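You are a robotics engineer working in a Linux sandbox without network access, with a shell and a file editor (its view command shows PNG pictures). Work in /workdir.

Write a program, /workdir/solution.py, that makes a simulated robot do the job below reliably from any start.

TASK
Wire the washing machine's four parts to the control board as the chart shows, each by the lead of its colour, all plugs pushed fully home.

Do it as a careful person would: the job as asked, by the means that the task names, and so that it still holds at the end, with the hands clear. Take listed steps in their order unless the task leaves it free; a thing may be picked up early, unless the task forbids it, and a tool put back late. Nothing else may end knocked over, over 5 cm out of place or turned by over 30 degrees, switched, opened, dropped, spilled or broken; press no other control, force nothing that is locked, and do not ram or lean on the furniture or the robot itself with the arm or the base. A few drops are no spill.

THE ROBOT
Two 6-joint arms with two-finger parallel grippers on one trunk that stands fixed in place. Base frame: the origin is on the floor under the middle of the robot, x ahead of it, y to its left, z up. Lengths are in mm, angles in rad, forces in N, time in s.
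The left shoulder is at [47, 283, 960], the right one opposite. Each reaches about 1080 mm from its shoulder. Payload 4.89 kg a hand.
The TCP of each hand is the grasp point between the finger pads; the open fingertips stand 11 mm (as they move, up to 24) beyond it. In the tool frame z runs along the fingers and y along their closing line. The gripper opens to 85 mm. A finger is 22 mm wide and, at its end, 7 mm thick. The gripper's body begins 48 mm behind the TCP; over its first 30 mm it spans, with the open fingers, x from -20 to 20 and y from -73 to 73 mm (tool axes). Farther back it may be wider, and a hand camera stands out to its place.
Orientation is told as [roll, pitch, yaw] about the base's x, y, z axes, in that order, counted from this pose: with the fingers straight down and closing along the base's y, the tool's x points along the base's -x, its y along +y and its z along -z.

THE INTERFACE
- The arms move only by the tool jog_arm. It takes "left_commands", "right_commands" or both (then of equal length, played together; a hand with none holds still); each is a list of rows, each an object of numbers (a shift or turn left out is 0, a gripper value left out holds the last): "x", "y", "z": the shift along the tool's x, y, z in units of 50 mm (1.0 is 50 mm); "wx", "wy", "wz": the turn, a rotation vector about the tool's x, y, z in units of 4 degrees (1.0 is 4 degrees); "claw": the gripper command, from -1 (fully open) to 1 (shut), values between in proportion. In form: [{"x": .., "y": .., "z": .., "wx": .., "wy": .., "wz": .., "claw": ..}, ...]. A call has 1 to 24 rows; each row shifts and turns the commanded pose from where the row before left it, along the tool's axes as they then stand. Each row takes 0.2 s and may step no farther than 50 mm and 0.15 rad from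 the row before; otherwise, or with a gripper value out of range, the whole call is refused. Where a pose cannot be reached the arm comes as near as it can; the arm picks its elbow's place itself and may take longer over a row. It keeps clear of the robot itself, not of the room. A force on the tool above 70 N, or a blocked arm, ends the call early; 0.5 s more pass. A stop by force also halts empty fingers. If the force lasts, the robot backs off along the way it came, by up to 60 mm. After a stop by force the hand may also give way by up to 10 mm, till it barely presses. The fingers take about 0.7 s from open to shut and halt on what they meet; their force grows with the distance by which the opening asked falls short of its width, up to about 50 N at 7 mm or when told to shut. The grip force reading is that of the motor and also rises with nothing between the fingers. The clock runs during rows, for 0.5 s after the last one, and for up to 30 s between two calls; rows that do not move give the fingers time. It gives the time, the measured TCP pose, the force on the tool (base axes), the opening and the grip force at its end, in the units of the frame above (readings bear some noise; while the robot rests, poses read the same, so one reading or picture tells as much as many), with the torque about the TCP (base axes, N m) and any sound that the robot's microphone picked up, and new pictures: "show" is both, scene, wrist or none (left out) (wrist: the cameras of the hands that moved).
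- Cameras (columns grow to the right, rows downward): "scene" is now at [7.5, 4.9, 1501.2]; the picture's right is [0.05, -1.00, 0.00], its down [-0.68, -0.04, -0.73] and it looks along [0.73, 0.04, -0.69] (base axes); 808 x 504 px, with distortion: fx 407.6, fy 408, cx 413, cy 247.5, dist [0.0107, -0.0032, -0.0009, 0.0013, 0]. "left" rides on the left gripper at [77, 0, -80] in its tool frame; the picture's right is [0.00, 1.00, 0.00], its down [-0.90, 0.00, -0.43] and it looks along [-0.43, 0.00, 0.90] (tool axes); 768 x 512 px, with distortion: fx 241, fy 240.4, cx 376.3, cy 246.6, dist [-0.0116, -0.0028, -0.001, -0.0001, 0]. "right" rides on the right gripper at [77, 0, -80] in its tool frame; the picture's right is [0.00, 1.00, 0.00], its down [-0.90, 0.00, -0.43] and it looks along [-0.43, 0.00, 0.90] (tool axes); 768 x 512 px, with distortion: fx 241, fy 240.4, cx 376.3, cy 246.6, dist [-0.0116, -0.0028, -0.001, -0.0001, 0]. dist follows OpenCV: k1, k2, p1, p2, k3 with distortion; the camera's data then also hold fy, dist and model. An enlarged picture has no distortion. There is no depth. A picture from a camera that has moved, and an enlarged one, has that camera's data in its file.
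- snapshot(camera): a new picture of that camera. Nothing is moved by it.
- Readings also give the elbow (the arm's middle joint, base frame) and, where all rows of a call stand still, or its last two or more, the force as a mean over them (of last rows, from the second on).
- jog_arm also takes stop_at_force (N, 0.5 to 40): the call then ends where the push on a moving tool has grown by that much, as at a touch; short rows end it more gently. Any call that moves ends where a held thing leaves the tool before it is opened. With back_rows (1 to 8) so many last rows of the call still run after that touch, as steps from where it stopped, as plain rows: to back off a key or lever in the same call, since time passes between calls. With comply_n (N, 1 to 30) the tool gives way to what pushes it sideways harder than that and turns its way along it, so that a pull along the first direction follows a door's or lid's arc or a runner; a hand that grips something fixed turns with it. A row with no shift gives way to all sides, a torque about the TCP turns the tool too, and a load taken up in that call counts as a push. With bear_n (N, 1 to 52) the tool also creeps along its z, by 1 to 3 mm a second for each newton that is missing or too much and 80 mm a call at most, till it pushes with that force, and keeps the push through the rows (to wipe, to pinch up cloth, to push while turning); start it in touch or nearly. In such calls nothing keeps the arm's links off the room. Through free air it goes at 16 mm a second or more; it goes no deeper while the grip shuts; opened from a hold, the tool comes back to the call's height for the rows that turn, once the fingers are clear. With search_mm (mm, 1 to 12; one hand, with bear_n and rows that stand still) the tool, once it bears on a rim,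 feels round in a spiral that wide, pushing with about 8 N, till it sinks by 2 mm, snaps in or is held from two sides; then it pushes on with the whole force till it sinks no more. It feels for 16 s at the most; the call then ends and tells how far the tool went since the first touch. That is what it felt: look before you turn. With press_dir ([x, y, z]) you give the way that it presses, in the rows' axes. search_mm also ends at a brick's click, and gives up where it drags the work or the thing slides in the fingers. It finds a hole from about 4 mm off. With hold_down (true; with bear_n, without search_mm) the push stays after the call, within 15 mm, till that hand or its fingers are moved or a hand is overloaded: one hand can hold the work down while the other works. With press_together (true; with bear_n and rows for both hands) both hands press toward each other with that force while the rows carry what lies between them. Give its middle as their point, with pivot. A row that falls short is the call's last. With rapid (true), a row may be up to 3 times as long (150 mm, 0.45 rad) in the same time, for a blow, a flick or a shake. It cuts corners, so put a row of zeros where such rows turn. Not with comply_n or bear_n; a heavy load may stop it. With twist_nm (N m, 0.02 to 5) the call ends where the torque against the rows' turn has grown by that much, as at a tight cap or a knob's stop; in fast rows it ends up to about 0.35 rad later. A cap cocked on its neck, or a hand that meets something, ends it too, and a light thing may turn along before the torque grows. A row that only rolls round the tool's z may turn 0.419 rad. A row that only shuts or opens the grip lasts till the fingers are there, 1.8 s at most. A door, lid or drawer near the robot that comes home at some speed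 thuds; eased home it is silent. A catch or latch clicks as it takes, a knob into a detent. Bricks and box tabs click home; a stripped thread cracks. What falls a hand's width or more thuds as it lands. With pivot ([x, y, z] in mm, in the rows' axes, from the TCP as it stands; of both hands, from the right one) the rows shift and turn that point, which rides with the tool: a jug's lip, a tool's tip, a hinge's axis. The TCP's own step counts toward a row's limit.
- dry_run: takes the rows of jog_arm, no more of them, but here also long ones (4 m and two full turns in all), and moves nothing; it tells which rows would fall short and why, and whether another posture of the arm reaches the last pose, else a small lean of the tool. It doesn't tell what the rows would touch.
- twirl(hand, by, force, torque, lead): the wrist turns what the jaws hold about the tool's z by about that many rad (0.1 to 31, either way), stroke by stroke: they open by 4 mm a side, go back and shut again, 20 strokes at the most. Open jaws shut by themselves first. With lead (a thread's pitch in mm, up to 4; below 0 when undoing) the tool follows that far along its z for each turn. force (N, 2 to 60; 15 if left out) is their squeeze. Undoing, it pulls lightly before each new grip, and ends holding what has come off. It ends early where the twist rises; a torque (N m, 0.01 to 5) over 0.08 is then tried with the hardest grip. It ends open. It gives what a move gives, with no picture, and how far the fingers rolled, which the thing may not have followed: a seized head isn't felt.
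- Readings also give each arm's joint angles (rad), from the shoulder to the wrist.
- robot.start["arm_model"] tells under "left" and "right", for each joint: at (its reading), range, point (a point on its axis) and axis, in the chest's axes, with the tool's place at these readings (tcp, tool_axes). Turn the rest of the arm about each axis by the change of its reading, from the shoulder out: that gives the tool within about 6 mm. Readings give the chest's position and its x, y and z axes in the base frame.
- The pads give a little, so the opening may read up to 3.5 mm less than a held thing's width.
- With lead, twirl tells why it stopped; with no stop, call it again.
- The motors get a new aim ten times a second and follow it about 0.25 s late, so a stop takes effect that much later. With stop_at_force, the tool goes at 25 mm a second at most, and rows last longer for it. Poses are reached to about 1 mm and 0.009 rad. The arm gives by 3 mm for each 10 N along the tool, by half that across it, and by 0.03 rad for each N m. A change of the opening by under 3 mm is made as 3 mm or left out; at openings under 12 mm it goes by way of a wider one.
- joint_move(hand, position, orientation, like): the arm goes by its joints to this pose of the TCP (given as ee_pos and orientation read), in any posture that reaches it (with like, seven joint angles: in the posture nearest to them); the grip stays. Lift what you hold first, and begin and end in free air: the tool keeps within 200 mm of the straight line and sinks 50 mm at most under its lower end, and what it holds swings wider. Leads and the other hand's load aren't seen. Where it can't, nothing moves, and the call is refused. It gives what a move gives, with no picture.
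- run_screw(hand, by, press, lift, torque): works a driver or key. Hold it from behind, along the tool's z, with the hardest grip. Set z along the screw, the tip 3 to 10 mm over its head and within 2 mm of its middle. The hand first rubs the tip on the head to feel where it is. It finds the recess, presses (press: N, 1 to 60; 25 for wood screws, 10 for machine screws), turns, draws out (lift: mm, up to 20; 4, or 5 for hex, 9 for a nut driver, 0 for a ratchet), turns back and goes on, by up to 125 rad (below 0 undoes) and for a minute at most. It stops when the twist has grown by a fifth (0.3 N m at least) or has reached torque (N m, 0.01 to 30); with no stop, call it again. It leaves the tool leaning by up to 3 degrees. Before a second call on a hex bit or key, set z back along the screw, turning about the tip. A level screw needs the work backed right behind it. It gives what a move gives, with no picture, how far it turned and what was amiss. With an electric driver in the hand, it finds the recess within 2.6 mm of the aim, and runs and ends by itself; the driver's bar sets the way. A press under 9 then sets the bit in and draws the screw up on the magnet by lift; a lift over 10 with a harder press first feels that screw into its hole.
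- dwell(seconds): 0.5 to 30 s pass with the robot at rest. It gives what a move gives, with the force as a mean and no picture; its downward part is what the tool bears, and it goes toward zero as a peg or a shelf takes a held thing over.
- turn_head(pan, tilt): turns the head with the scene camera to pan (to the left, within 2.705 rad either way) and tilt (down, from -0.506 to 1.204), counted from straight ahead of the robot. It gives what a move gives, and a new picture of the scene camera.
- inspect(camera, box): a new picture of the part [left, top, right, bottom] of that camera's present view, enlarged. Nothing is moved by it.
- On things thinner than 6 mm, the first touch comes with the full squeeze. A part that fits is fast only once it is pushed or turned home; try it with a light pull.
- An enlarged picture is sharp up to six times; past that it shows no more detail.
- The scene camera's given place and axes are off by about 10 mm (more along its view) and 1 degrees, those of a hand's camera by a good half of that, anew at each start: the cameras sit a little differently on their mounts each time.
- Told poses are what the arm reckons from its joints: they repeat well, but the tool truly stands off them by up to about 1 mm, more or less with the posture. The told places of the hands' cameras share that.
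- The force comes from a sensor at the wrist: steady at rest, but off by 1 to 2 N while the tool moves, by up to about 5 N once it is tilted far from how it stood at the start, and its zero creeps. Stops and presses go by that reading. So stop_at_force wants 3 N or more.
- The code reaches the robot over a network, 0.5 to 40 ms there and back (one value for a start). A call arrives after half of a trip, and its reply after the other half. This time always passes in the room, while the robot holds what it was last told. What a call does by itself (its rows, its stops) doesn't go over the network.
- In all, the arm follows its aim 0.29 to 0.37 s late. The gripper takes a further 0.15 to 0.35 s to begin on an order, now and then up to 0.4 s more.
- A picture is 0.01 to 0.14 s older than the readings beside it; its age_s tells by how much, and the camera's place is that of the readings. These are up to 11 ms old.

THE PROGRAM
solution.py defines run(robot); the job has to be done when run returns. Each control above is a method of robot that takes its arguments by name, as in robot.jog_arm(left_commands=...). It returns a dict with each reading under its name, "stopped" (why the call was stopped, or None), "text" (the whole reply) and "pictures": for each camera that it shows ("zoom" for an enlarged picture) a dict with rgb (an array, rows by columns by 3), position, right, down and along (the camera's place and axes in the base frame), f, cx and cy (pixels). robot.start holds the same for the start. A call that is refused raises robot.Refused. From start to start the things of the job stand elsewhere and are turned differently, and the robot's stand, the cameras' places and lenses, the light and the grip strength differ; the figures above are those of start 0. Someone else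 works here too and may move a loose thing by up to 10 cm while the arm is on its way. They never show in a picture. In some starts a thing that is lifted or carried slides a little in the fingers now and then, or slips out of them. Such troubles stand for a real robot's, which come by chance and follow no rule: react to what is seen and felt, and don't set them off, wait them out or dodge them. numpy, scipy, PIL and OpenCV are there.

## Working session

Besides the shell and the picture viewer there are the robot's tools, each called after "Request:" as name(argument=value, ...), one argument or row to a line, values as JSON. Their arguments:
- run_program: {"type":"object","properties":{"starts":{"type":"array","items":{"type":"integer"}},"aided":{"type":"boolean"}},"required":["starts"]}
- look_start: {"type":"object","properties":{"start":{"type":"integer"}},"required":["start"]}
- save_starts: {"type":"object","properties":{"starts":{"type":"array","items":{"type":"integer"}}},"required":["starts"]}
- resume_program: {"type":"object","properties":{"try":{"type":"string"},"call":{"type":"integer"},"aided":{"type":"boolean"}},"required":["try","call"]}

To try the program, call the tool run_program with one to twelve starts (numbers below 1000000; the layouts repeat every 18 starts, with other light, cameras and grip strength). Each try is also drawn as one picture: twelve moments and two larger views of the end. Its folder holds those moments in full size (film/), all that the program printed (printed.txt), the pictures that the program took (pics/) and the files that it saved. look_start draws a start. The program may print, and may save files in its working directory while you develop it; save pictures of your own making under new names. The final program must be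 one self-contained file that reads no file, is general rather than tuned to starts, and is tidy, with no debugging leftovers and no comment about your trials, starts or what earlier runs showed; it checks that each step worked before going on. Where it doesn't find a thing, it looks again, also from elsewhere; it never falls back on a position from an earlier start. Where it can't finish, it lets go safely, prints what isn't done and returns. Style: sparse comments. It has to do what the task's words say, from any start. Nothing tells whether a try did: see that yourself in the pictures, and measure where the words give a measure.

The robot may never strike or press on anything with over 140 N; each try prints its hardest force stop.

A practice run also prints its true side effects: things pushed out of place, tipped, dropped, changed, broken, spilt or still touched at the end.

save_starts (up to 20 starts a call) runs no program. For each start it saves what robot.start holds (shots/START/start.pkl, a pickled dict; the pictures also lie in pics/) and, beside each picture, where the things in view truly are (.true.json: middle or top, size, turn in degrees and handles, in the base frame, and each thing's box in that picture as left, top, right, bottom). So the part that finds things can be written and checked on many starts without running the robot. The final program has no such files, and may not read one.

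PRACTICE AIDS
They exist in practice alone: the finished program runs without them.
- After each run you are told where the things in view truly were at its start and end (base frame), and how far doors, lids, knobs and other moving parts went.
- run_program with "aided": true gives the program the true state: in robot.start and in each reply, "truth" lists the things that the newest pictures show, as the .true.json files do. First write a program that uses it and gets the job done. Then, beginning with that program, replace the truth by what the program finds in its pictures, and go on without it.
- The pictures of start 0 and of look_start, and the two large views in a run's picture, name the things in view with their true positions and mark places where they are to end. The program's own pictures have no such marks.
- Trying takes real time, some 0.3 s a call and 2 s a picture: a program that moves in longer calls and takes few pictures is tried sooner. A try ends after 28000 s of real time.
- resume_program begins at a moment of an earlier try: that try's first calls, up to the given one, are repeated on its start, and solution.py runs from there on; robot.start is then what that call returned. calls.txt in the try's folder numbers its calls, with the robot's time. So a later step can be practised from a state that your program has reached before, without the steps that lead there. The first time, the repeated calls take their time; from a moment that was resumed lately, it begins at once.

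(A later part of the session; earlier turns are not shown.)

Request:
run_program(
  starts=[0,1,2,3],
  aided=true,
)

```text
start 0: the program ran to its end; ended at 411 s after 248 calls; force stops 0; side effects: none; picture: runs/009_start0/film.png
truly, at the start (base frame, mm): red lead middle [753.0, -239.0, 743.0]; red plug middle [736.0, -63.0, 747.0], turned 6.0 degrees; red plug middle [771.0, -414.0, 747.0], turned -174.0 degrees; blue lead middle [753.0, 346.0, 744.0]; blue plug middle [758.0, 524.0, 747.0], turned 1.0 degrees; blue plug middle [767.0, 171.0, 747.0], turned -179.0 degrees; yellow lead middle [660.0, -119.0, 743.0]; yellow plug middle [640.0, 57.0, 747.0], turned 6.0 degrees; yellow plug middle [679.0, -294.0, 747.0], turned -174.0 degrees; green lead middle [724.0, 189.0, 743.0]; green plug middle [764.0, 361.0, 747.0], turned -13.0 degrees; green plug middle [684.0, 17.0, 747.0], turned 167.0 degrees
truly, at the end (base frame, mm): red lead middle [753.0, -239.0, 743.0]; red plug middle [736.0, -63.0, 747.0], turned 6.0 degrees; red plug middle [771.0, -414.0, 747.0], turned -174.0 degrees; blue lead middle [853.0, 115.0, 783.0]; blue plug middle [779.0, 260.0, 749.0], turned 34.0 degrees; blue plug middle [840.0, 16.0, 796.0], turned 0.0 degrees; yellow lead middle [709.0, 97.0, 796.0]; yellow plug middle [584.0, 64.0, 692.0], turned 170.0 degrees; yellow plug middle [840.0, 112.0, 796.0], turned 180.0 degrees; green lead middle [725.0, 189.0, 743.0]; green plug middle [762.0, 361.0, 747.0], turned -9.0 degrees; green plug middle [684.0, 17.0, 747.0], turned 167.0 degrees
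 18.0 F 49.5 pre (P([ 678.5 -291.3  747.2] [  0.3  -0.3 -83.4]), 0.86)
[119 229s] measure_grip  -> [-4.7  0.8 23.6] 30.1 => [-4.8  0.9 23.4] 30.1 0.76 err [-0.7  0.8  0.1] true -180.0 0 [805.0, 850.0]
[119 229s] hover  -> socket 2 off [0. 0. 0.] heading -90 spare 50
[121 233s] enter  -> depth 4.7 tip [-0.   1.1 -4.7] F [-1.  -1.6  6.2]
   [124] heard: snap
[125 238s] push_home  -> True F [-0.7 -3.7 -1.5]
[128 242s] gap_under  -> 0.19 0.80
[128 242s] ATTEMPT yellow 6 2
[138 259s] look_closely ([547.8  58.9 746.9], yellow) -> None (0.90, 0.73) 
no loose yellow plug is in sight
[140 261s] ATTEMPT yellow 6 2
[149 276s] look_closely ([548.3  59.2 746.9], yellow) -> None (0.92, 0.69) 
no loose yellow plug is in sight
[151 277s] ATTEMPT yellow 6 2
[160 292s] look_closely ([547.8  59.  746.9], yellow) -> None (0.90, 0.70) 
no loose yellow plug is in sight
[162 294s] ATTEMPT yellow 6 2
[171 308s] look_closely ([548.3  59.2 746.9], yellow) -> None (0.93, 0.70) 
no loose yellow plug is in sight
[173 310s] ATTEMPT red 3 None
[180 321s] look_closely ([ 772.2 -411.2  746.9], red) TROUBLE the right hand can't get to [ 847. -412.  885.]
the right hand can't get to [ 847. -412.  885.]
[182 323s] ATTEMPT red 3 None
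[189 333s] look_closely ([ 772.1 -411.2  746.9], red) TROUBLE the right hand can't get to [ 847. -412.  885.]
the right hand can't get to [ 847. -412.  885.]
[191 335s] ATTEMPT red 3 None
[198 345s] look_closely ([ 772.1 -411.2  746.9], red) TROUBLE the right hand can't get to [ 847. -412.  885.]
the right hand can't get to [ 847. -412.  885.]
[200 347s] ATTEMPT red 3 None
[207 357s] look_closely ([ 772.1 -411.2  746.9], red) TROUBLE the right hand can't get to [ 847. -412.  885.]
the right hand can't get to [ 847. -412.  885.]
[209 359s] ATTEMPT green 5 None
[216 369s] look_closely ([760.7 357.7 746.9], green) TROUBLE the left hand can't get to [846. 362. 885.]
the left hand can't get to [846. 362. 885.]
[218 371s] ATTEMPT green 5 None
[225 381s] look_closely ([760.8 357.9 746.9], green) TROUBLE the left hand can't get to [846. 362. 885.]
the left hand can't get to [846. 362. 885.]
[227 383s] ATTEMPT green 5 None
[234 393s] look_closely ([760.8 357.9 746.9], green) TROUBLE the left hand can't get to [846. 362. 885.]
the left hand can't get to [846. 362. 885.]
[236 395s] ATTEMPT green 5 None
[243 405s] look_closely ([760.8 357.9 746.9], green) TROUBLE the left hand can't get to [846. 362. 885.]
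the left hand can't get to [846. 362. 885.]
{4: 'blue', 2: 'yellow'}

start 1: the program ran to its end; ended at 920 s after 467 calls; force stops 0; side effects: none; picture: runs/009_start1/film.png
truly, at the start (base frame, mm): red lead middle [824.0, -335.0, 743.0]; red plug middle [804.0, -160.0, 747.0], turned 7.0 degrees; red plug middle [844.0, -510.0, 747.0], turned -173.0 degrees; blue lead middle [704.0, 118.0, 743.0]; blue plug middle [692.0, 293.0, 747.0], turned 4.0 degrees; blue plug middle [715.0, -59.0, 747.0], turned -176.0 degrees; yellow lead middle [749.0, -405.0, 743.0]; yellow plug middle [705.0, -234.0, 747.0], turned 14.0 degrees; yellow plug middle [793.0, -576.0, 747.0], turned -166.0 degrees; green lead middle [823.0, 169.0, 743.0]; green plug middle [843.0, 345.0, 747.0], turned -5.0 degrees; green plug middle [811.0, -6.0, 747.0], turned 175.0 degrees
truly, at the end (base frame, mm): red lead middle [884.0, 24.0, 831.0]; red plug middle [890.0, -86.0, 796.0], turned 179.0 degrees; red plug middle [890.0, 165.0, 797.0], turned 0.0 degrees; blue lead middle [934.0, -27.0, 831.0]; blue plug middle [890.0, 60.0, 796.0], turned 0.0 degrees; blue plug middle [890.0, -134.0, 796.0], turned 180.0 degrees; yellow lead middle [897.0, -155.0, 815.0]; yellow plug middle [890.0, -39.0, 796.0], turned 180.0 degrees; yellow plug middle [890.0, -280.0, 796.0], turned 180.0 degrees; green lead middle [891.0, -177.0, 807.0]; green plug middle [891.0, -183.0, 797.0], turned -180.0 degrees; green plug middle [787.0, -252.0, 750.0], turned -130.0 degrees
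8) err [ 0.7 -0.5  0.1] true -83.0 73 [736.0, 772.0]
[419 800s] measure_grip  -> [-1.1  0.  24.6] 58.0 => [-0.2  0.7 25.2] 58.0 0.55 err [ 0.5 -1.3  2.3] true -119.0 79 [782.0, 810.0]
[419 800s] pick  -> G(right lean 32 rise 5.0 w 15.0 flip False) open 15.6 F 40.9 pre (P([ 831.8 -136.2  755. ] [  60.5   17.4 -145.7]), 0.81)
[422 809s] measure_grip  -> [-0.2  0.7 25.2] 58.0 => [ 1.3  0.2 26.1] 58.0 0.62 err [-0.6 -0.5  0.1] true -178.0 11 [815.0, 862.0]
[422 809s] hover  -> socket 5 off [0. 0. 0.] heading 180 spare 226
   [425] the right tool went since the first touch: [-6.4, -1.5, -8.8] / stopped in row 3 (right hand): it sank and bears again, or is held from two sides; the commanded pose is now t
[426 824s] enter (right, P([ 1.3  0.2 26.1] [-90.1 -32.   -0.1]), P([ 890.8 -183.3  785.8] [ 0.   0.  -0.1]), P([ 869.3 -183.4  812.7] [179.9  58.  179.6])) TROUBLE the plug's nose hasn't found the hole
   [429] stopped in row 9 (right hand): the force on the tool changed by as much as was asked; the commanded pose now l
[431 840s] lay_down  -> P([ 785.7 -215.9  748.9] [ 90.    0.  -90.1])
the plug's nose hasn't found the hole
[433 842s] ATTEMPT green 5 None
[442 855s] look_closely ([ 785.1 -214.7  745.9], green) -> P([ 783.5 -214.4  748.8] [  90.2   -0.2 -109.6]) (0.71, 0.71) err [ 0.5 -1.2 -0.2] true -18.0 90 [740.0, 758.0]
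[450 871s] measure_grip  -> [-1.9  0.  22.2] 42.1 => [-0.3 -0.4 24. ] 42.1 0.76 err [ 0.4 -2.3 -0. ] true -1.0 90 [785.0, 803.0]
[450 871s] pick  -> G(right lean 48 rise 2.0 w 15.0 flip False) open 15.2 F 40.7 pre (P([ 782.9 -215.   748.8] [  90.2   -0.2 -109.9]), 0.78)
[453 881s] measure_grip  -> [-0.3 -0.4 24. ] 42.1 => [-1.3  0.2 22.9] 42.1 0.65 err [ 1.9 -0.9  0.4] true 180.0 4 [814.0, 861.0]
[453 881s] hover  -> socket 5 off [0. 0. 0.] heading 180 spare 210
   [455] heard: snap / stopped in row 5 (right hand): the force on the tool changed by as much as was asked; the commanded pose now l
   [456] the right tool went since the first touch: [-9.8, 6.1, -13.7] / stopped in row 3 (right hand): it sank and bears again, or is held from two sides; the commanded pose is now t
[457 896s] enter (right, P([-1.3  0.2 22.9] [-90.3 -47.9   0.1]), P([ 890.8 -183.3  785.8] [ 0.   0.  -0.1]), P([ 874.4 -183.5  813.9] [-179.9   42.1  179.8])) TROUBLE the plug's nose hasn't found the hole
[462 913s] lay_down  -> P([ 785.7 -250.9  748.9] [ 90.    0.  -90.1])
the plug's nose hasn't found the hole
{4: 'blue', 1: 'blue', 2: 'yellow', 6: 'yellow', 3: 'red'}

start 2: the program ran to its end; ended at 432 s after 257 calls; force stops 0; side effects: green washer lead a on the floor; green washer lead b on the floor; picture: runs/009_start2/film.png
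truly, at the start (base frame, mm): red lead middle [789.0, -375.0, 743.0]; red plug middle [750.0, -202.0, 747.0], turned 15.0 degrees; red plug middle [839.0, -543.0, 747.0], turned -165.0 degrees; blue lead middle [658.0, 144.0, 743.0]; blue plug middle [669.0, 320.0, 747.0], turned -4.0 degrees; blue plug middle [647.0, -33.0, 747.0], turned 176.0 degrees; yellow lead middle [678.0, -309.0, 743.0]; yellow plug middle [705.0, -135.0, 747.0], turned -9.0 degrees; yellow plug middle [651.0, -484.0, 747.0], turned 171.0 degrees; green lead middle [664.0, 59.0, 744.0]; green plug middle [655.0, 235.0, 747.0], turned -2.0 degrees; green plug middle [643.0, -118.0, 747.0], turned 178.0 degrees
truly, at the end (base frame, mm): red lead middle [789.0, -375.0, 743.0]; red plug middle [750.0, -202.0, 747.0], turned 15.0 degrees; red plug middle [839.0, -543.0, 747.0], turned -165.0 degrees; blue lead middle [727.0, -165.0, 789.0]; blue plug middle [840.0, -134.0, 796.0], turned 0.0 degrees; blue plug middle [581.0, -161.0, 704.0], turned 72.0 degrees; yellow lead middle [839.0, -152.0, 834.0]; yellow plug middle [840.0, -280.0, 796.0], turned 0.0 degrees; yellow plug middle [840.0, -38.0, 796.0], turned 179.0 degrees; green lead middle [564.0, 358.0, 4.0]; green plug middle [461.0, 213.0, 7.0], turned 130.0 degrees; green plug middle [640.0, 519.0, 7.0], turned -9.0 degrees
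  [162] heard: snap
[163 296s] push_home  -> True F [6.7 3.6 0. ]
[166 299s] gap_under  -> -0.19 0.88
[166 299s] ATTEMPT red 3 None
[175 314s] look_closely ([ 751.1 -205.4  746.9], red) -> P([ 751.1 -204.5  747.7] [  0.    0.1 105.4]) (0.72, 0.73) err [0.3 0.4 0.7] true 15.0 90 [740.0, 755.0]
   [180] stopped in row 4 (right hand): the force on the tool changed by as much as was asked; the commanded pose now l
[182 329s] pick (G(right lean 60 rise 2.0 w 18.0 flip False), P([ 751.1 -204.5  747.7] [  0.    0.1 105.4]), red) TROUBLE no clean grip on the red plug (opening 29 mm)
no clean grip on the red plug (opening 29 mm)
[184 331s] ATTEMPT red 3 None
[193 345s] look_closely ([ 751.1 -205.4  746.9], red) -> P([ 751.  -204.5  747.6] [  0.   -0.  105.4]) (0.73, 0.73) err [0.2 0.4 0.6] true 15.0 90 [740.0, 755.0]
   [198] stopped in row 3 (right hand): the force on the tool changed by as much as was asked; the commanded pose now l
[200 358s] pick (G(right lean 60 rise 2.0 w 18.0 flip False), P([ 751.  -204.5  747.6] [  0.   -0.  105.4]), red) TROUBLE no clean grip on the red plug (opening 29 mm)
no clean grip on the red plug (opening 29 mm)
[202 360s] ATTEMPT red 3 None
[211 374s] look_closely ([ 751.1 -205.5  746.9], red) -> P([ 751.  -204.5  747.5] [  0.2  -0.2 105.5]) (0.72, 0.72) err [0.2 0.4 0.5] true 15.0 90 [740.0, 755.0]
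   [216] stopped in row 4 (right hand): the force on the tool changed by as much as was asked; the commanded pose now l
[218 388s] pick (G(right lean 60 rise 2.0 w 18.0 flip False), P([ 751.  -204.5  747.5] [  0.2  -0.2 105.5]), red) TROUBLE no clean grip on the red plug (opening 29 mm)
no clean grip on the red plug (opening 29 mm)
[220 390s] ATTEMPT red 3 None
[229 404s] look_closely ([ 751.  -205.3  746.9], red) -> P([ 751.1 -204.5  747.6] [  0.1  -0.1 105.5]) (0.73, 0.74) err [0.3 0.4 0.6] true 15.0 90 [740.0, 755.0]
   [234] stopped in row 3 (right hand): the force on the tool changed by as much as was asked; the commanded pose now l
[236 418s] pick (G(right lean 60 rise 2.0 w 18.0 flip False), P([ 751.1 -204.5  747.6] [  0.1  -0.1 105.5]), red) TROUBLE no clean grip on the red plug (opening 29 mm)
no clean grip on the red plug (opening 29 mm)
[238 419s] ATTEMPT green 5 None
no loose green plug is in sight
[243 426s] ATTEMPT green 5 None
no loose green plug is in sight
[247 428s] ATTEMPT green 5 None
no loose green plug is in sight
[251 430s] ATTEMPT green 5 None
no loose green plug is in sight
{4: 'blue', 2: 'yellow', 6: 'yellow'}

start 3: the program crashed; ended at 32 s after 15 calls; force stops 0; side effects: none; picture: runs/009_start3/film.png
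truly, at the start (base frame, mm): red lead middle [742.0, -142.0, 743.0]; red plug middle [692.0, 27.0, 747.0], turned 13.0 degrees; red plug middle [771.0, -317.0, 747.0], turned -167.0 degrees; blue lead middle [738.0, 295.0, 743.0]; blue plug middle [748.0, 471.0, 747.0], turned -3.0 degrees; blue plug middle [728.0, 119.0, 747.0], turned 177.0 degrees; yellow lead middle [758.0, -254.0, 745.0]; yellow plug middle [723.0, -78.0, 747.0], turned 15.0 degrees; yellow plug middle [813.0, -420.0, 747.0], turned -165.0 degrees; green lead middle [784.0, 241.0, 743.0]; green plug middle [800.0, 416.0, 747.0], turned -5.0 degrees; green plug middle [768.0, 65.0, 747.0], turned 175.0 degrees
truly, at the end (base frame, mm): red lead middle [742.0, -142.0, 743.0]; red plug middle [692.0, 27.0, 747.0], turned 13.0 degrees; red plug middle [771.0, -317.0, 747.0], turned -167.0 degrees; blue lead middle [738.0, 295.0, 743.0]; blue plug middle [748.0, 471.0, 747.0], turned -3.0 degrees; blue plug middle [728.0, 119.0, 747.0], turned 177.0 degrees; yellow lead middle [758.0, -254.0, 745.0]; yellow plug middle [723.0, -78.0, 747.0], turned 15.0 degrees; yellow plug middle [813.0, -420.0, 747.0], turned -165.0 degrees; green lead middle [784.0, 241.0, 743.0]; green plug middle [800.0, 416.0, 747.0], turned -5.0 degrees; green plug middle [768.0, 65.0, 747.0], turned 175.0 degrees; wiring chart middle [1198.0, 19.0, 873.0], turned -107.0 degrees
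[15 32s] survey () TROUBLE the left camera doesn't show the sockets
Traceback (most recent call last):
  File "solution.py", line 1137, in run
    Wirer(robot).wire()
    ~~~~~~~~~~~~~~~~~^^
  File "solution.py", line 1114, in wire
    labels = self.survey()
  File "solution.py", line 1169, in g
    try: r = f(self, *a, **k)
             ~^^^^^^^^^^^^^^^
  File "solution.py", line 756, in survey
    raise Trouble(f"the {arm.name} camera doesn't show the sockets")
<run_path>.Trouble: the left camera doesn't show the sockets
```

```bash
cd /workdir; for i in 0 1 2; do echo ==== $i; cut -c1-230 runs/009_start$i/printed.txt | head -$([ $i = 1 ] && echo 150 || echo 62); done
```

```text
==== 0
[33 76s] survey  -> P([839.1  39.5 786.9] [0.  0.  0.1]) [('scene', array([0., 0., 0.]), array([0., 0., 0.])), ('right', array([-0.6,  0.4,  7. ]), array([-0.5,  0.8,  0.2])), ('left', array([-0.6,  5.2,  2.2]), array([ 0.2,  0.6,
 [ 275.   169.8   71.8   23.9  -24.   -71.8 -169.5 -269.1]
 [  -0.3   -0.2   -0.     0.1    0.1    0.2    0.1    0.1]]
[34 76s] align_scene_camera  -> [ 4.9  1.7 14.6] [-0.6  0.3 -1.3]
chart: {'red': (3, 0), 'yellow': (2, 6), 'green': (5, 7), 'blue': (4, 1)}
[35 76s] ATTEMPT blue 4 None
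[43 90s] look_closely ([766.8 173.7 746.9], blue) -> P([765.8 173.6 747.9] [ -0.1  -0.3 -88.5]) (0.74, 0.75) err [-1.1 -0.4  0.9] true -179.0 90 [740.0, 755.0]
[51 107s] measure_grip  -> [-7.7  0.  24. ] 30.0 => [-7.6  0.8 24. ] 29.9 0.89 err [-1.1 -0.5 -0. ] true -179.0 90 [785.0, 800.0]
[51 107s] pick  -> G(left lean 60 rise 5.0 w 18.0 flip False) open 18.0 F 49.9 pre (P([765.4 173.4 747.9] [ -0.1  -0.3 -88.7]), 0.86)
[55 123s] measure_grip  -> [-7.6  0.8 24. ] 29.9 => [-7.4 -0.5 24.4] 30.0 0.84 err [-0.6 -0.6 -0.2] true 1.0 1 [803.0, 848.0]
[55 123s] hover  -> socket 4 off [0. 0. 0.] heading 90 spare 103
[57 128s] enter  -> depth 6.8 tip [ 0.2  0.5 -6.8] F [-4.7  0.4  6.2]
   [59] heard: snap
[60 132s] push_home  -> True F [-3.4 -1.4  3.4]
[63 135s] gap_under  -> 0.18 0.87
[63 135s] ATTEMPT blue 1 4
[70 147s] look_closely ([782.2 257.9 746.9], blue) TROUBLE the left hand can't get to [839. 274. 885.]
the left hand can't get to [839. 274. 885.]
[72 151s] ATTEMPT blue 1 4
[79 162s] look_closely ([782.  258.  746.9], blue) TROUBLE the left hand can't get to [839. 275. 885.]
the left hand can't get to [839. 275. 885.]
[81 164s] ATTEMPT blue 1 4
[88 175s] look_closely ([782.  257.9 746.9], blue) TROUBLE the left hand can't get to [839. 274. 885.]
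the left hand can't get to [839. 274. 885.]
[90 177s] ATTEMPT blue 1 4
[97 188s] look_closely ([782.3 257.9 746.9], blue) TROUBLE the left hand can't get to [839. 274. 885.]
the left hand can't get to [839. 274. 885.]
[99 190s] ATTEMPT yellow 2 None
[108 204s] look_closely ([ 680.  -291.7  746.9], yellow) -> P([ 679.2 -290.8  747.2] [  0.3  -0.3 -83.4]) (0.72, 0.72) err [0.5 0.2 0.3] true -174.0 90 [740.0, 755.0]
[116 220s] measure_grip  -> [-4.7  0.  23.5] 30.1 => [-4.7  0.8 23.6] 30.1 0.78 err [-1.2 -0.5 -0.3] true -174.0 90 [785.0, 800.0]
[116 220s] pick  -> G(right lean 60 rise 2.0 w 18.0 flip False) open 18.0 F 49.5 pre (P([ 678.5 -291.3  747.2] [  0.3  -0.3 -83.4]), 0.86)
[119 229s] measure_grip  -> [-4.7  0.8 23.6] 30.1 => [-4.8  0.9 23.4] 30.1 0.76 err [-0.7  0.8  0.1] true -180.0 0 [805.0, 850.0]
[119 229s] hover  -> socket 2 off [0. 0. 0.] heading -90 spare 50
[121 233s] enter  -> depth 4.7 tip [-0.   1.1 -4.7] F [-1.  -1.6  6.2]
   [124] heard: snap
[125 238s] push_home  -> True F [-0.7 -3.7 -1.5]
[128 242s] gap_under  -> 0.19 0.80
[128 242s] ATTEMPT yellow 6 2
[138 259s] look_closely ([547.8  58.9 746.9], yellow) -> None (0.90, 0.73) 
no loose yellow plug is in sight
[140 261s] ATTEMPT yellow 6 2
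[149 276s] look_closely ([548.3  59.2 746.9], yellow) -> None (0.92, 0.69) 
no loose yellow plug is in sight
[151 277s] ATTEMPT yellow 6 2
[160 292s] look_closely ([547.8  59.  746.9], yellow) -> None (0.90, 0.70) 
no loose yellow plug is in sight
[162 294s] ATTEMPT yellow 6 2
[171 308s] look_closely ([548.3  59.2 746.9], yellow) -> None (0.93, 0.70) 
no loose yellow plug is in sight
[173 310s] ATTEMPT red 3 None
[180 321s] look_closely ([ 772.2 -411.2  746.9], red) TROUBLE the right hand can't get to [ 847. -412.  885.]
the right hand can't get to [ 847. -412.  885.]
[182 323s] ATTEMPT red 3 None
[189 333s] look_closely ([ 772.1 -411.2  746.9], red) TROUBLE the right hand can't get to [ 847. -412.  885.]
the right hand can't get to [ 847. -412.  885.]
[191 335s] ATTEMPT red 3 None
[198 345s] look_closely ([ 772.1 -411.2  746.9], red) TROUBLE the right hand can't get to [ 847. -412.  885.]
the right hand can't get to [ 847. -412.  885.]
[200 347s] ATTEMPT red 3 None
[207 357s] look_closely ([ 772.1 -411.2  746.9], red) TROUBLE the right hand can't get to [ 847. -412.  885.]
the right hand can't get to [ 847. -412.  885.]
[209 359s] ATTEMPT green 5 None
==== 1
[33 75s] survey  -> P([ 890.9 -111.1  785.9] [ 0.   0.  -0.1]) [('scene', array([0., 0., 0.]), array([0., 0., 0.])), ('right', array([  0.7,   2. , -12.5]), array([-0.1, -0.1, -0.3])), ('left', array([-1.5, -7.9, -0.3]), array([-0
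 [ 276.3  170.9   72.5   24.3  -24.1  -72.3 -170.6 -271.1]
 [   0.    -0.1   -0.1   -0.2   -0.1   -0.     0.2    0.3]]
[34 75s] align_scene_camera  -> [-3.3  3.2 -0.2] [-0.9 -0.8 -0.4]
chart: {'red': (3, 0), 'yellow': (2, 6), 'green': (5, 7), 'blue': (4, 1)}
[35 75s] ATTEMPT blue 4 None
[43 89s] look_closely ([715.3 -56.5 745.9], blue) -> P([716.2 -56.8 747.4] [ -0.2  -0.2 -86.1]) (0.74, 0.74) err [ 1.4 -0.8  0.5] true -176.0 90 [740.0, 755.0]
[51 106s] measure_grip  -> [-5.7  0.  22.1] 29.9 => [-5.5 -0.5 22.5] 29.9 0.84 err [ 1.2 -2.  -0.5] true -177.0 90 [785.0, 800.0]
[51 106s] pick  -> G(right lean 60 rise 2.0 w 18.0 flip False) open 18.0 F 41.1 pre (P([715.8 -57.4 747.4] [ -0.2  -0.2 -86.3]), 0.86)
[54 115s] measure_grip  -> [-5.5 -0.5 22.5] 29.9 => [-5.9 -0.6 21.7] 29.9 0.89 err [ 0.8 -0.8 -1. ] true 180.0 0 [805.0, 850.0]
[54 115s] hover  -> socket 4 off [0. 0. 0.] heading -90 spare 82
[56 119s] enter  -> depth 6.3 tip [-0.   0.7 -6.3] F [0.9 1.8 4.3]
   [58] heard: snap
[59 123s] push_home  -> True F [ 4.9  1.9 -2.3]
[62 126s] gap_under  -> 0.45 0.89
[62 126s] ATTEMPT blue 1 4
[71 141s] look_closely ([752.8 106.5 745.9], blue) -> P([752.7 106.8 747.3] [  0.3  -0.  132.5]) (0.71, 0.72) err [0.7 1.  0.3] true 43.0 90 [740.0, 755.0]
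[79 158s] measure_grip  -> [ 2.1  0.  20.6] 74.9 => [ 3.4  0.9 20.9] 74.9 0.49 err [ 0.2  1.2 -0.4] true 43.0 90 [784.0, 799.0]
[79 158s] pick  -> G(left lean 15 rise 2.0 w 18.0 flip False) open 18.0 F 40.8 pre (P([753.2 106.8 747.3] [  0.3  -0.1 132.6]), 0.80)
[83 169s] lay_down  -> P([756.1  29.2 747.4] [ 0.   0.  64.9])
[83 169s] ATTEMPT blue 1 4
[92 184s] look_closely ([730.   93.6 745.9], blue) -> P([730.4  93.7 747.5] [  0.6   0.  134.3]) (0.72, 0.73) err [0.3 0.9 0.5] true 44.0 90 [740.0, 755.0]
[100 199s] measure_grip  -> [ 2.8  0.  20.2] 74.9 => [ 2.8  0.8 20.2] 74.9 0.69 err [1.  1.  0.1] true 44.0 90 [784.0, 800.0]
[100 199s] pick  -> G(left lean 15 rise 2.0 w 18.0 flip False) open 18.0 F 41.0 pre (P([730.8  93.8 747.5] [  0.6   0.  134.4]), 0.80)
[104 211s] lay_down  -> P([726.1  29.2 747.4] [ 0.   0.  64.9])
[104 211s] ATTEMPT blue 1 4
[113 225s] look_closely ([703.7  72.6 745.9], blue) -> P([704.1  73.  747.4] [  0.2  -0.2 145.2]) (0.78, 0.79) err [0.7 0.8 0.5] true 55.0 90 [740.0, 755.0]
[121 241s] measure_grip  -> [ 2.8  0.  20.4] 74.9 => [ 2.8  0.5 20.4] 74.9 0.81 err [0.3 0.5 0.2] true 55.0 90 [785.0, 800.0]
[121 241s] pick  -> G(left lean 15 rise 2.0 w 18.0 flip False) open 18.0 F 41.0 pre (P([704.3  73.1 747.5] [  0.2  -0.2 145.3]), 0.81)
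[126 253s] lay_down  -> P([726.1  -5.8 747.4] [ 0.   0.  64.9])
[126 253s] ATTEMPT blue 1 4
[135 268s] look_closely ([680.9  58.  745.9], blue) -> P([681.6  58.4 747.5] [  0.2  -0.2 138.8]) (0.75, 0.76) err [0.4 0.4 0.5] true 49.0 90 [740.0, 755.0]
[143 282s] measure_grip  -> [-0.7  0.  23.8] 50.0 => [-0.6  0.5 24. ] 50.0 0.80 err [ 0.6  0.5 -0.2] true 49.0 90 [785.0, 800.0]
[143 282s] pick  -> G(left lean 40 rise 2.0 w 18.0 flip False) open 18.0 F 40.3 pre (P([681.8  58.4 747.5] [  0.3  -0.2 138.9]), 0.84)
[146 292s] measure_grip  -> [-0.6  0.5 24. ] 50.0 => [-0.1  1.4 24.4] 50.0 0.89 err [ 1.7  0.1 -0.5] true 0.0 0 [801.0, 846.0]
[146 292s] hover  -> socket 1 off [0. 0. 0.] heading 90 spare 83
[148 296s] enter  -> depth 6.2 tip [ 0.7 -0.  -6.2] F [-3.7  4.8  8.3]
   [151] heard: snap
[152 301s] push_home  -> True F [-2.5  7.3  4.4]
[155 305s] gap_under  -> 0.67 0.52
[155 305s] ATTEMPT yellow 2 None
[164 319s] look_closely ([ 705.9 -238.3  745.9], yellow) -> P([ 706.9 -237.4  747.6] [ -0.4   0.1 104.2]) (0.75, 0.75) err [ 1.2 -0.5  0.6] true 14.0 90 [740.0, 755.0]
[172 335s] measure_grip  -> [-6.2  0.  22.4] 30.0 => [-6.   0.7 22.6] 30.0 0.85 err [ 0.3  0.3 -0.1] true 15.0 90 [785.0, 800.0]
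[172 335s] pick  -> G(right lean 60 rise 2.0 w 18.0 flip False) open 18.0 F 41.2 pre (P([ 707.2 -237.5  747.6] [ -0.4   0.1 104.2]), 0.83)
[176 350s] measure_grip  -> [-6.   0.7 22.6] 30.0 => [-5.9 -0.2 22.8] 30.0 0.84 err [ 0.6 -1.   0.2] true 179.0 1 [803.0, 848.0]
[176 350s] hover  -> socket 2 off [0. 0. 0.] heading -90 spare 59
   [178] stopped in row 10 (right hand): the force on the tool changed by as much as was asked; the commanded pose now 
   [179] the right tool went since the first touch: [0.6, -2.2, -7.6] / stopped in row 3 (right hand): it sank and bears again, or is held from two sides; the commanded pose is now t
[179 360s] enter  -> depth 8.7 tip [-0.3 -0.6 -8.7] F [0.3 1.7 1.9]
   [182] heard: snap
[183 365s] push_home  -> True F [0.7 0.9 1.2]
[186 368s] gap_under  -> 0.11 0.83
[186 368s] ATTEMPT yellow 6 2
[195 383s] look_closely ([ 827.6 -287.9  745.9], yellow) -> P([ 824.5 -286.2  750.8] [-178.8   12.8 -114. ]) (0.49, 0.78) err [ 0.3 -0.9  0.1] true 156.0 77 [737.0, 762.0]
the yellow plug can't be reached
[197 389s] ATTEMPT yellow 6 2
[206 402s] look_closely ([ 827.6 -288.1  745.9], yellow) -> P([ 824.5 -286.2  750.9] [   1.8   12.8 -114. ]) (0.48, 0.78) err [ 0.3 -0.9  0.3] true 156.0 77 [737.0, 762.0]
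[214 419s] measure_grip  -> [-2.6  0.  27.4] 55.0 => [-2.2 -0.1 27.7] 55.0 0.84 err [ 0.1 -2.   0.8] true 156.0 77 [781.0, 806.0]
[214 419s] pick  -> G(right lean 35 rise 5.0 w 18.0 flip False) open 18.0 F 40.7 pre (P([ 824.  -286.7  750.9] [   1.8   12.8 -114. ]), 0.88)
[218 428s] lay_down  -> P([ 755.7 -215.8  747.4] [  0.    0.  -90.1])
[218 428s] ATTEMPT yellow 6 2
[227 442s] look_closely ([ 753.8 -216.2  745.9], yellow) -> P([ 754.4 -216.3  747.4] [   0.1   -0.3 -118.1]) (0.76, 0.77) err [ 1.  -0.9  0.4] true 152.0 90 [740.0, 755.0]
[235 457s] measure_grip  -> [-2.6  0.  23.9] 42.1 => [-2.5 -0.2 24. ] 42.1 0.87 err [ 0.5 -2.  -0.3] true 152.0 90 [785.0, 800.0]
[235 457s] pick  -> G(right lean 48 rise 2.0 w 18.0 flip False) open 18.0 F 40.9 pre (P([ 754.  -216.8  747.4] [   0.1   -0.3 -118.1]), 0.85)
[238 467s] measure_grip  -> [-2.5 -0.2 24. ] 42.1 => [-2.8 -0.2 23.6] 42.1 0.87 err [-0.3 -0.  -0.8] true 180.0 0 [804.0, 849.0]
[238 467s] hover  -> socket 6 off [0. 0. 0.] heading -90 spare 94
   [240] stopped in row 9 (right hand): the force on the tool changed by as much as was asked; the commanded pose now l
   [241] the right tool went since the first touch: [-0.7, -1.2, -8.8] / stopped in row 3 (right hand): it sank and bears again, or is held from two sides; the commanded pose is now t
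[241 475s] enter  -> depth 8.2 tip [-0.2  1.  -8.2] F [1.  1.1 2. ]
   [245] heard: snap
[246 481s] push_home  -> True F [0.9 1.4 1.9]
[249 483s] gap_under  -> 0.31 0.81
[249 483s] ATTEMPT red 3 None
[258 498s] look_closely ([ 805.1 -163.4  745.9], red) -> P([ 805.  -163.   747.2] [-0.3 -0.1 97.4]) (0.72, 0.72) err [0.6 0.  0.2] true 7.0 90 [740.0, 755.0]
[266 515s] measure_grip  -> [-4.6  0.  21.2] 30.5 => [-4.7  1.1 21. ] 30.5 0.90 err [ 0.6  0.6 -0.6] true 7.0 90 [785.0, 800.0]
[266 515s] pick  -> G(right lean 60 rise 2.0 w 18.0 flip False) open 18.0 F 40.8 pre (P([ 805.1 -162.6  747.2] [-0.3 -0.1 97.3]), 0.77)
[270 530s] measure_grip  -> [-4.7  1.1 21. ] 30.5 => [-4.6  2.  21.1] 30.5 0.48 err [-1.9 -0.4 -0.8] true 179.0 1 [802.0, 847.0]
[270 530s] hover  -> socket 3 off [0. 0. 0.] heading -90 spare 70
   [272] stopped in row 9 (right hand): the force on the tool changed by as much as was asked; the commanded pose now l
   [273] the right tool went since the first touch: [-2.4, -1.7, -13.1] / heard: snap / stopped in row 3 (right hand): it sank and bears again, or is held from two sides; the commanded pose is now t
[273 540s] enter  -> depth 12.6 tip [ -2.7  -0.5 -12.6] F [0.5 0.7 2. ]
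[278 546s] push_home  -> False F [-3.   0.4  3.5]
[281 549s] gap_under  -> 0.37 0.65
[281 549s] ATTEMPT red 0 3
[290 563s] look_closely ([ 833.3 -317.6  745.9], red) -> P([ 827.9 -314.8  751.5] [-179.5   17.7 -121.7]) (0.51, 0.80) err [ 0.4 -1.2  0.6] true 148.0 73 [736.0, 764.0]
[298 579s] measure_grip  -> [ 0.7  0.  24.5] 75.3 => [ 0.2 -0.2 24.4] 75.3 0.82 err [ 0.2 -1.7  0.7] true 148.0 72 [780.0, 808.0]
[298 579s] pick  -> G(right lean 15 rise 5.0 w 18.0 flip False) open 18.0 F 40.5 pre (P([ 827.6 -315.4  751.5] [-179.6   17.7 -121.7]), 0.83)
[303 596s] lay_down  -> P([726.2  99.2 747.4] [ 0.   0.  89.9])
[303 596s] ATTEMPT red 0 3
[313 612s] look_closely ([733.8  82.3 745.9], red) -> P([734.1  82.6 747.3] [ -0.4   0.3 119.4]) (0.67, 0.66) err [ 0.6  1.3 -0.7] true 29.0 89 [740.0, 755.0]
[321 625s] measure_grip  -> [ 1.4  0.  23.6] 58.0 => [ 1.2  1.3 23.5] 57.9 0.76 err [ 1.5  1.1 -0. ] true 29.0 90 [785.0, 800.0]
[321 625s] pick  -> G(left lean 32 rise 2.0 w 18.0 flip False) open 18.0 F 41.1 pre (P([734.5  82.6 747.3] [ -0.4   0.2 119.3]), 0.85)
[324 634s] measure_grip  -> [ 1.2  1.3 23.5] 57.9 => [ 2.3  1.8 24.2] 57.9 0.78 err [ 1.3 -0.1 -1. ] true 0.0 0 [801.0, 846.0]
[324 634s] hover  -> socket 0 off [0. 0. 0.] heading 90 spare 96
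   [326] stopped in row 8 (left hand): the force on the tool changed by as much as was asked; the commanded pose now li
   [327] the left tool went since the first touch: [0.3, 2.3, -9.0] / stopped in row 3 (left hand): it sank and bears again, or is held from two sides; the commanded pose is now th
[327 645s] enter  -> depth 10.8 tip [  0.9  -1.6 -10.8] F [-2.3  0.4  3. ]
[332 650s] push_home  -> False F [-2.1  0.7  3.5]
[335 653s] gap_under  -> 2.39 0.89
the red plug hasn't gone home
[337 656s] ATTEMPT red 0 3
no loose red plug is in sight
[342 662s] ATTEMPT red 0 3
no loose red plug is in sight
[346 664s] ATTEMPT green 5 None
[354 674s] look_closely ([844.8 344.4 745.9], green) -> P([844.  343.1 747.4] [-0.7 -0.2 84.8]) (0.71, 0.71) err [1.2 1.1 0.4] true -5.0 90 [740.0, 755.0]
[362 690s] measure_grip  -> [ 2.9  0.  20.3] 75.2 => [ 3.   1.5 20.4] 75.2 0.83 err [1.2 1.  0.4] true -6.0 90 [785.0, 800.0]
[362 690s] pick  -> G(left lean 15 rise 2.0 w 18.0 flip False) open 18.0 F 41.4 pre (P([844.4 342.9 747.4] [-0.7 -0.2 84.7]), 0.78)
[368 709s] lay_down  -> P([ 725.9 -110.8  747.4] [  0.    0.  -90.1])
[368 709s] ATTEMPT green 5 None
[378 725s] look_closely ([ 725.1 -112.7  745.9], green) -> P([ 726.  -113.   747.3] [  0.   -0.3 -85.6]) (0.71, 0.72) err [ 1.2 -1.   0.4] true -176.0 90 [740.0, 755.0]
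[386 740s] measure_grip  -> [-6.6  0.  20.4] 30.1 => [-6.6  0.2 20.3] 30.0 0.74 err [ 0.9 -2.4  0.3] true -177.0 90 [785.0, 800.0]
[386 740s] pick  -> G(right lean 60 rise 2.0 w 18.0 flip False) open 18.0 F 40.8 pre (P([ 725.7 -113.7  747.4] [  0.   -0.2 -85.8]), 0.82)
[389 749s] measure_grip  -> [-6.6  0.2 20.3] 30.0 => [-6.9  0.1 19.9] 30.0 0.74 err [ 0.2 -0.  -0.6] true 180.0 1 [804.0, 850.0]
[389 749s] hover  -> socket 5 off [0. 0. 0.] heading -90 spare 87
   [391] stopped in row 10 (right hand): the force on the tool changed by as much as was asked; the commanded pose now 
   [392] the right tool went since the first touch: [-1.2, 2.0, -8.4] / stopped in row 3 (right hand): it sank and bears again, or is held from two sides; the commanded pose is now t
[392 760s] enter  -> depth 7.8 tip [-0.3  0.7 -7.8] F [ 1.4 -0.1  1.9]
[397 766s] push_home  -> False F [1.2 1.  3.8]
[400 769s] gap_under  -> 4.88 0.83
the green plug hasn't gone home
[402 772s] ATTEMPT green 5 None
[411 786s] look_closely ([ 841.8 -136.2  745.9], green) -> P([ 832.  -135.9  755. ] [  60.5   17.4 -145.5]) (0.25, 0.68) err [ 0.7 -0.5  0.1] true -83.0 73 [736.0, 772.0]
[419 800s] measure_grip  -> [-1.1  0.  24.6] 58.0 => [-0.2  0.7 25.2] 58.0 0.55 err [ 0.5 -1.3  2.3] true -119.0 79 [782.0, 810.0]
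[419 800s] pick  -> G(right lean 32 rise 5.0 w 15.0 flip False) open 15.6 F 40.9 pre (P([ 831.8 -136.2  755. ] [  60.5   17.4 -145.7]), 0.81)
[422 809s] measure_grip  -> [-0.2  0.7 25.2] 58.0 => [ 1.3  0.2 26.1] 58.0 0.62 err [-0.6 -0.5  0.1] true -178.0 11 [815.0, 862.0]
[422 809s] hover  -> socket 5 off [0. 0. 0.] heading 180 spare 226
   [425] the right tool went since the first touch: [-6.4, -1.5, -8.8] / stopped in row 3 (right hand): it sank and bears again, or is held from two sides; the commanded pose is now t
[426 824s] enter (right, P([ 1.3  0.2 26.1] [-90.1 -32.   -0.1]), P([ 890.8 -183.3  785.8] [ 0.   0.  -0.1]), P([ 869.3 -183.4  812.7] [179.9  58.  179.6])) TROUBLE the plug's nose hasn't found the hole
   [429] stopped in row 9 (right hand): the force on the tool changed by as much as was asked; the commanded pose now l
[431 840s] lay_down  -> P([ 785.7 -215.9  748.9] [ 90.    0.  -90.1])
the plug's nose hasn't found the hole
[433 842s] ATTEMPT green 5 None
[442 855s] look_closely ([ 785.1 -214.7  745.9], green) -> P([ 783.5 -214.4  748.8] [  90.2   -0.2 -109.6]) (0.71, 0.71) err [ 0.5 -1.2 -0.2] true -18.0 90 [740.0, 758.0]
[450 871s] measure_grip  -> [-1.9  0.  22.2] 42.1 => [-0.3 -0.4 24. ] 42.1 0.76 err [ 0.4 -2.3 -0. ] true -1.0 90 [785.0, 803.0]
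[450 871s] pick  -> G(right lean 48 rise 2.0 w 15.0 flip False) open 15.2 F 40.7 pre (P([ 782.9 -215.   748.8] [  90.2   -0.2 -109.9]), 0.78)
[453 881s] measure_grip  -> [-0.3 -0.4 24. ] 42.1 => [-1.3  0.2 22.9] 42.1 0.65 err [ 1.9 -0.9  0.4] true 180.0 4 [814.0, 861.0]
[453 881s] hover  -> socket 5 off [0. 0. 0.] heading 180 spare 210
   [455] heard: snap / stopped in row 5 (right hand): the force on the tool changed by as much as was asked; the commanded pose now l
   [456] the right tool went since the first touch: [-9.8, 6.1, -13.7] / stopped in row 3 (right hand): it sank and bears again, or is held from two sides; the commanded pose is now t
[457 896s] enter (right, P([-1.3  0.2 22.9] [-90.3 -47.9   0.1]), P([ 890.8 -183.3  785.8] [ 0.   0.  -0.1]), P([ 874.4 -183.5  813.9] [-179.9   42.1  179.8])) TROUBLE the plug's nose hasn't found the hole
[462 913s] lay_down  -> P([ 785.7 -250.9  748.9] [ 90.    0.  -90.1])
the plug's nose hasn't found the hole
{4: 'blue', 1: 'blue', 2: 'yellow', 6: 'yellow', 3: 'red'}
==== 2
[33 76s] survey  -> P([ 839.9 -110.9  786.9] [0.  0.  0.1]) [('scene', array([0., 0., 0.]), array([0., 0., 0.])), ('right', array([-4.2,  0.3, -2.7]), array([0.2, 0.7, 0.8])), ('left', array([ 0.7, -0.4, -3.2]), array([-0.4, -0.3,
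 [ 275.1  170.1   72.1   24.1  -23.9  -71.8 -169.8 -269.8]
 [   0.2    0.1    0.2    0.1   -0.1   -0.    -0.2   -0.3]]
[34 76s] align_scene_camera  -> [ -0.7  -0.6 -12.3] [ 0.3 -0.4 -0.1]
chart: {'red': (3, 0), 'yellow': (2, 6), 'green': (5, 7), 'blue': (4, 1)}
[35 76s] ATTEMPT blue 4 None
[43 88s] look_closely ([669.2 316.2 746.9], blue) -> P([668.9 316.5 747.9] [-0.3 -0.3 86.4]) (0.74, 0.74) err [ 0.1 -0.5  0.9] true -4.0 90 [740.0, 755.0]
[51 104s] measure_grip  -> [-4.6  0.  21.4] 30.0 => [-4.6  0.8 21.5] 30.0 0.83 err [ 0.6 -1.3 -0. ] true -4.0 90 [784.0, 799.0]
[51 104s] pick  -> G(left lean 60 rise 2.0 w 18.0 flip False) open 18.0 F 35.4 pre (P([669.5 315.7 747.9] [-0.2 -0.3 86.3]), 0.80)
[54 113s] measure_grip  -> [-4.6  0.8 21.5] 30.0 => [-3.7  0.7 22.9] 30.0 0.84 err [ 0.4 -0.4  1.2] true 0.0 2 [800.0, 845.0]
[54 113s] hover  -> socket 4 off [0. 0. 0.] heading 90 spare 39
[56 118s] enter  -> depth 6.1 tip [ 0.8  1.  -6.1] F [0.1 1.3 6.9]
   [59] heard: snap
[60 123s] push_home  -> True F [ 0.9 -3.4  3.5]
[63 126s] gap_under  -> 0.27 0.89
[63 126s] ATTEMPT blue 1 4
[73 143s] look_closely ([557.6 -56.6 746.9], blue) -> None (0.90, 0.64) 
no loose blue plug is in sight
[75 145s] ATTEMPT blue 1 4
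[84 160s] look_closely ([557.5 -56.5 746.9], blue) -> None (0.92, 0.62) 
no loose blue plug is in sight
[86 161s] ATTEMPT blue 1 4
[95 175s] look_closely ([557.5 -56.7 746.9], blue) -> None (0.90, 0.62) 
no loose blue plug is in sight
[97 177s] ATTEMPT blue 1 4
[106 191s] look_closely ([557.6 -56.6 746.9], blue) -> None (0.91, 0.63) 
no loose blue plug is in sight
[108 193s] ATTEMPT yellow 2 None
[117 206s] look_closely ([ 651.3 -481.4  746.9], yellow) -> P([ 652.  -481.3  747.7] [  0.2  -0.1 -98.7]) (0.77, 0.78) err [ 0.5 -0.2  0.7] true 171.0 90 [740.0, 755.0]
[125 221s] measure_grip  -> [-5.8  0.  21.3] 29.8 => [-5.6 -0.1 21.7] 29.8 0.76 err [-0.5 -1.6 -0.1] true 171.0 90 [785.0, 800.0]
[125 221s] pick  -> G(right lean 60 rise 2.0 w 18.0 flip False) open 18.0 F 36.0 pre (P([ 650.9 -481.5  747.7] [  0.1  -0.1 -98.9]), 0.87)
[128 230s] measure_grip  -> [-5.6 -0.1 21.7] 29.8 => [-5.8 -0.1 21.3] 29.8 0.62 err [-0.3  0.3 -0.5] true 180.0 0 [806.0, 851.0]
[128 230s] hover  -> socket 2 off [0. 0. 0.] heading -90 spare 109
[130 234s] enter  -> depth 4.8 tip [ 0.4 -0.  -4.8] F [0.6 3.3 8.4]
   [133] heard: snap
[134 239s] push_home  -> True F [2.5 5.  0.5]
[137 243s] gap_under  -> -0.37 0.83
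[137 243s] ATTEMPT yellow 6 2
[146 258s] look_closely ([715.9 -22.8 746.9], yellow) -> P([714.2 -21.9 750.1] [ -0.1  12.2 112. ]) (0.49, 0.80) err [ 0.1 -0.2  0.4] true -158.0 78 [737.0, 762.0]
[154 273s] measure_grip  -> [-6.9  0.  23.2] 29.7 => [-6.9  0.1 23.2] 29.7 0.84 err [-0.2 -0.4  0.4] true -158.0 78 [782.0, 806.0]
[154 273s] pick  -> G(right lean 60 rise 2.0 w 18.0 flip False) open 18.0 F 35.5 pre (P([714.4 -22.6 750.1] [ -0.1  12.2 111.8]), 0.85)
   [156] heard: thud, thud
[158 287s] measure_grip  -> [-6.9  0.1 23.2] 29.7 => [-6.6 -0.  23.8] 29.7 0.87 err [-0.4 -0.3 -0.2] true -1.0 1 [805.0, 851.0]
[158 287s] hover  -> socket 6 off [0. 0. 0.] heading -90 spare 144
[160 292s] enter  -> depth 4.1 tip [-0.5  0.5 -4.1] F [1.6 4.  8.3]
   [162] heard: snap
[163 296s] push_home  -> True F [6.7 3.6 0. ]
[166 299s] gap_under  -> -0.19 0.88
[166 299s] ATTEMPT red 3 None
[175 314s] look_closely ([ 751.1 -205.4  746.9], red) -> P([ 751.1 -204.5  747.7] [  0.    0.1 105.4]) (0.72, 0.73) err [0.3 0.4 0.7] true 15.0 90 [740.0, 755.0]
   [180] stopped in row 4 (right hand): the force on the tool changed by as much as was asked; the commanded pose now l
[182 329s] pick (G(right lean 60 rise 2.0 w 18.0 flip False), P([ 751.1 -204.5  747.7] [  0.    0.1 105.4]), red) TROUBLE no clean grip on the red plug (opening 29 mm)
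no clean grip on the red plug (opening 29 mm)
[184 331s] ATTEMPT red 3 None
[193 345s] look_closely ([ 751.1 -205.4  746.9], red) -> P([ 751.  -204.5  747.6] [  0.   -0.  105.4]) (0.73, 0.73) err [0.2 0.4 0.6] true 15.0 90 [740.0, 755.0]
   [198] stopped in row 3 (right hand): the force on the tool changed by as much as was asked; the commanded pose now l
[200 358s] pick (G(right lean 60 rise 2.0 w 18.0 flip False), P([ 751.  -204.5  747.6] [  0.   -0.  105.4]), red) TROUBLE no clean grip on the red plug (opening 29 mm)
no clean grip on the red plug (opening 29 mm)
[202 360s] ATTEMPT red 3 None
[211 374s] look_closely ([ 751.1 -205.5  746.9], red) -> P([ 751.  -204.5  747.5] [  0.2  -0.2 105.5]) (0.72, 0.72) err [0.2 0.4 0.5] true 15.0 90 [740.0, 755.0]
   [216] stopped in row 4 (right hand): the force on the tool changed by as much as was asked; the commanded pose now l
[218 388s] pick (G(right lean 60 rise 2.0 w 18.0 flip False), P([ 751.  -204.5  747.5] [  0.2  -0.2 105.5]), red) TROUBLE no clean grip on the red plug (opening 29 mm)
```

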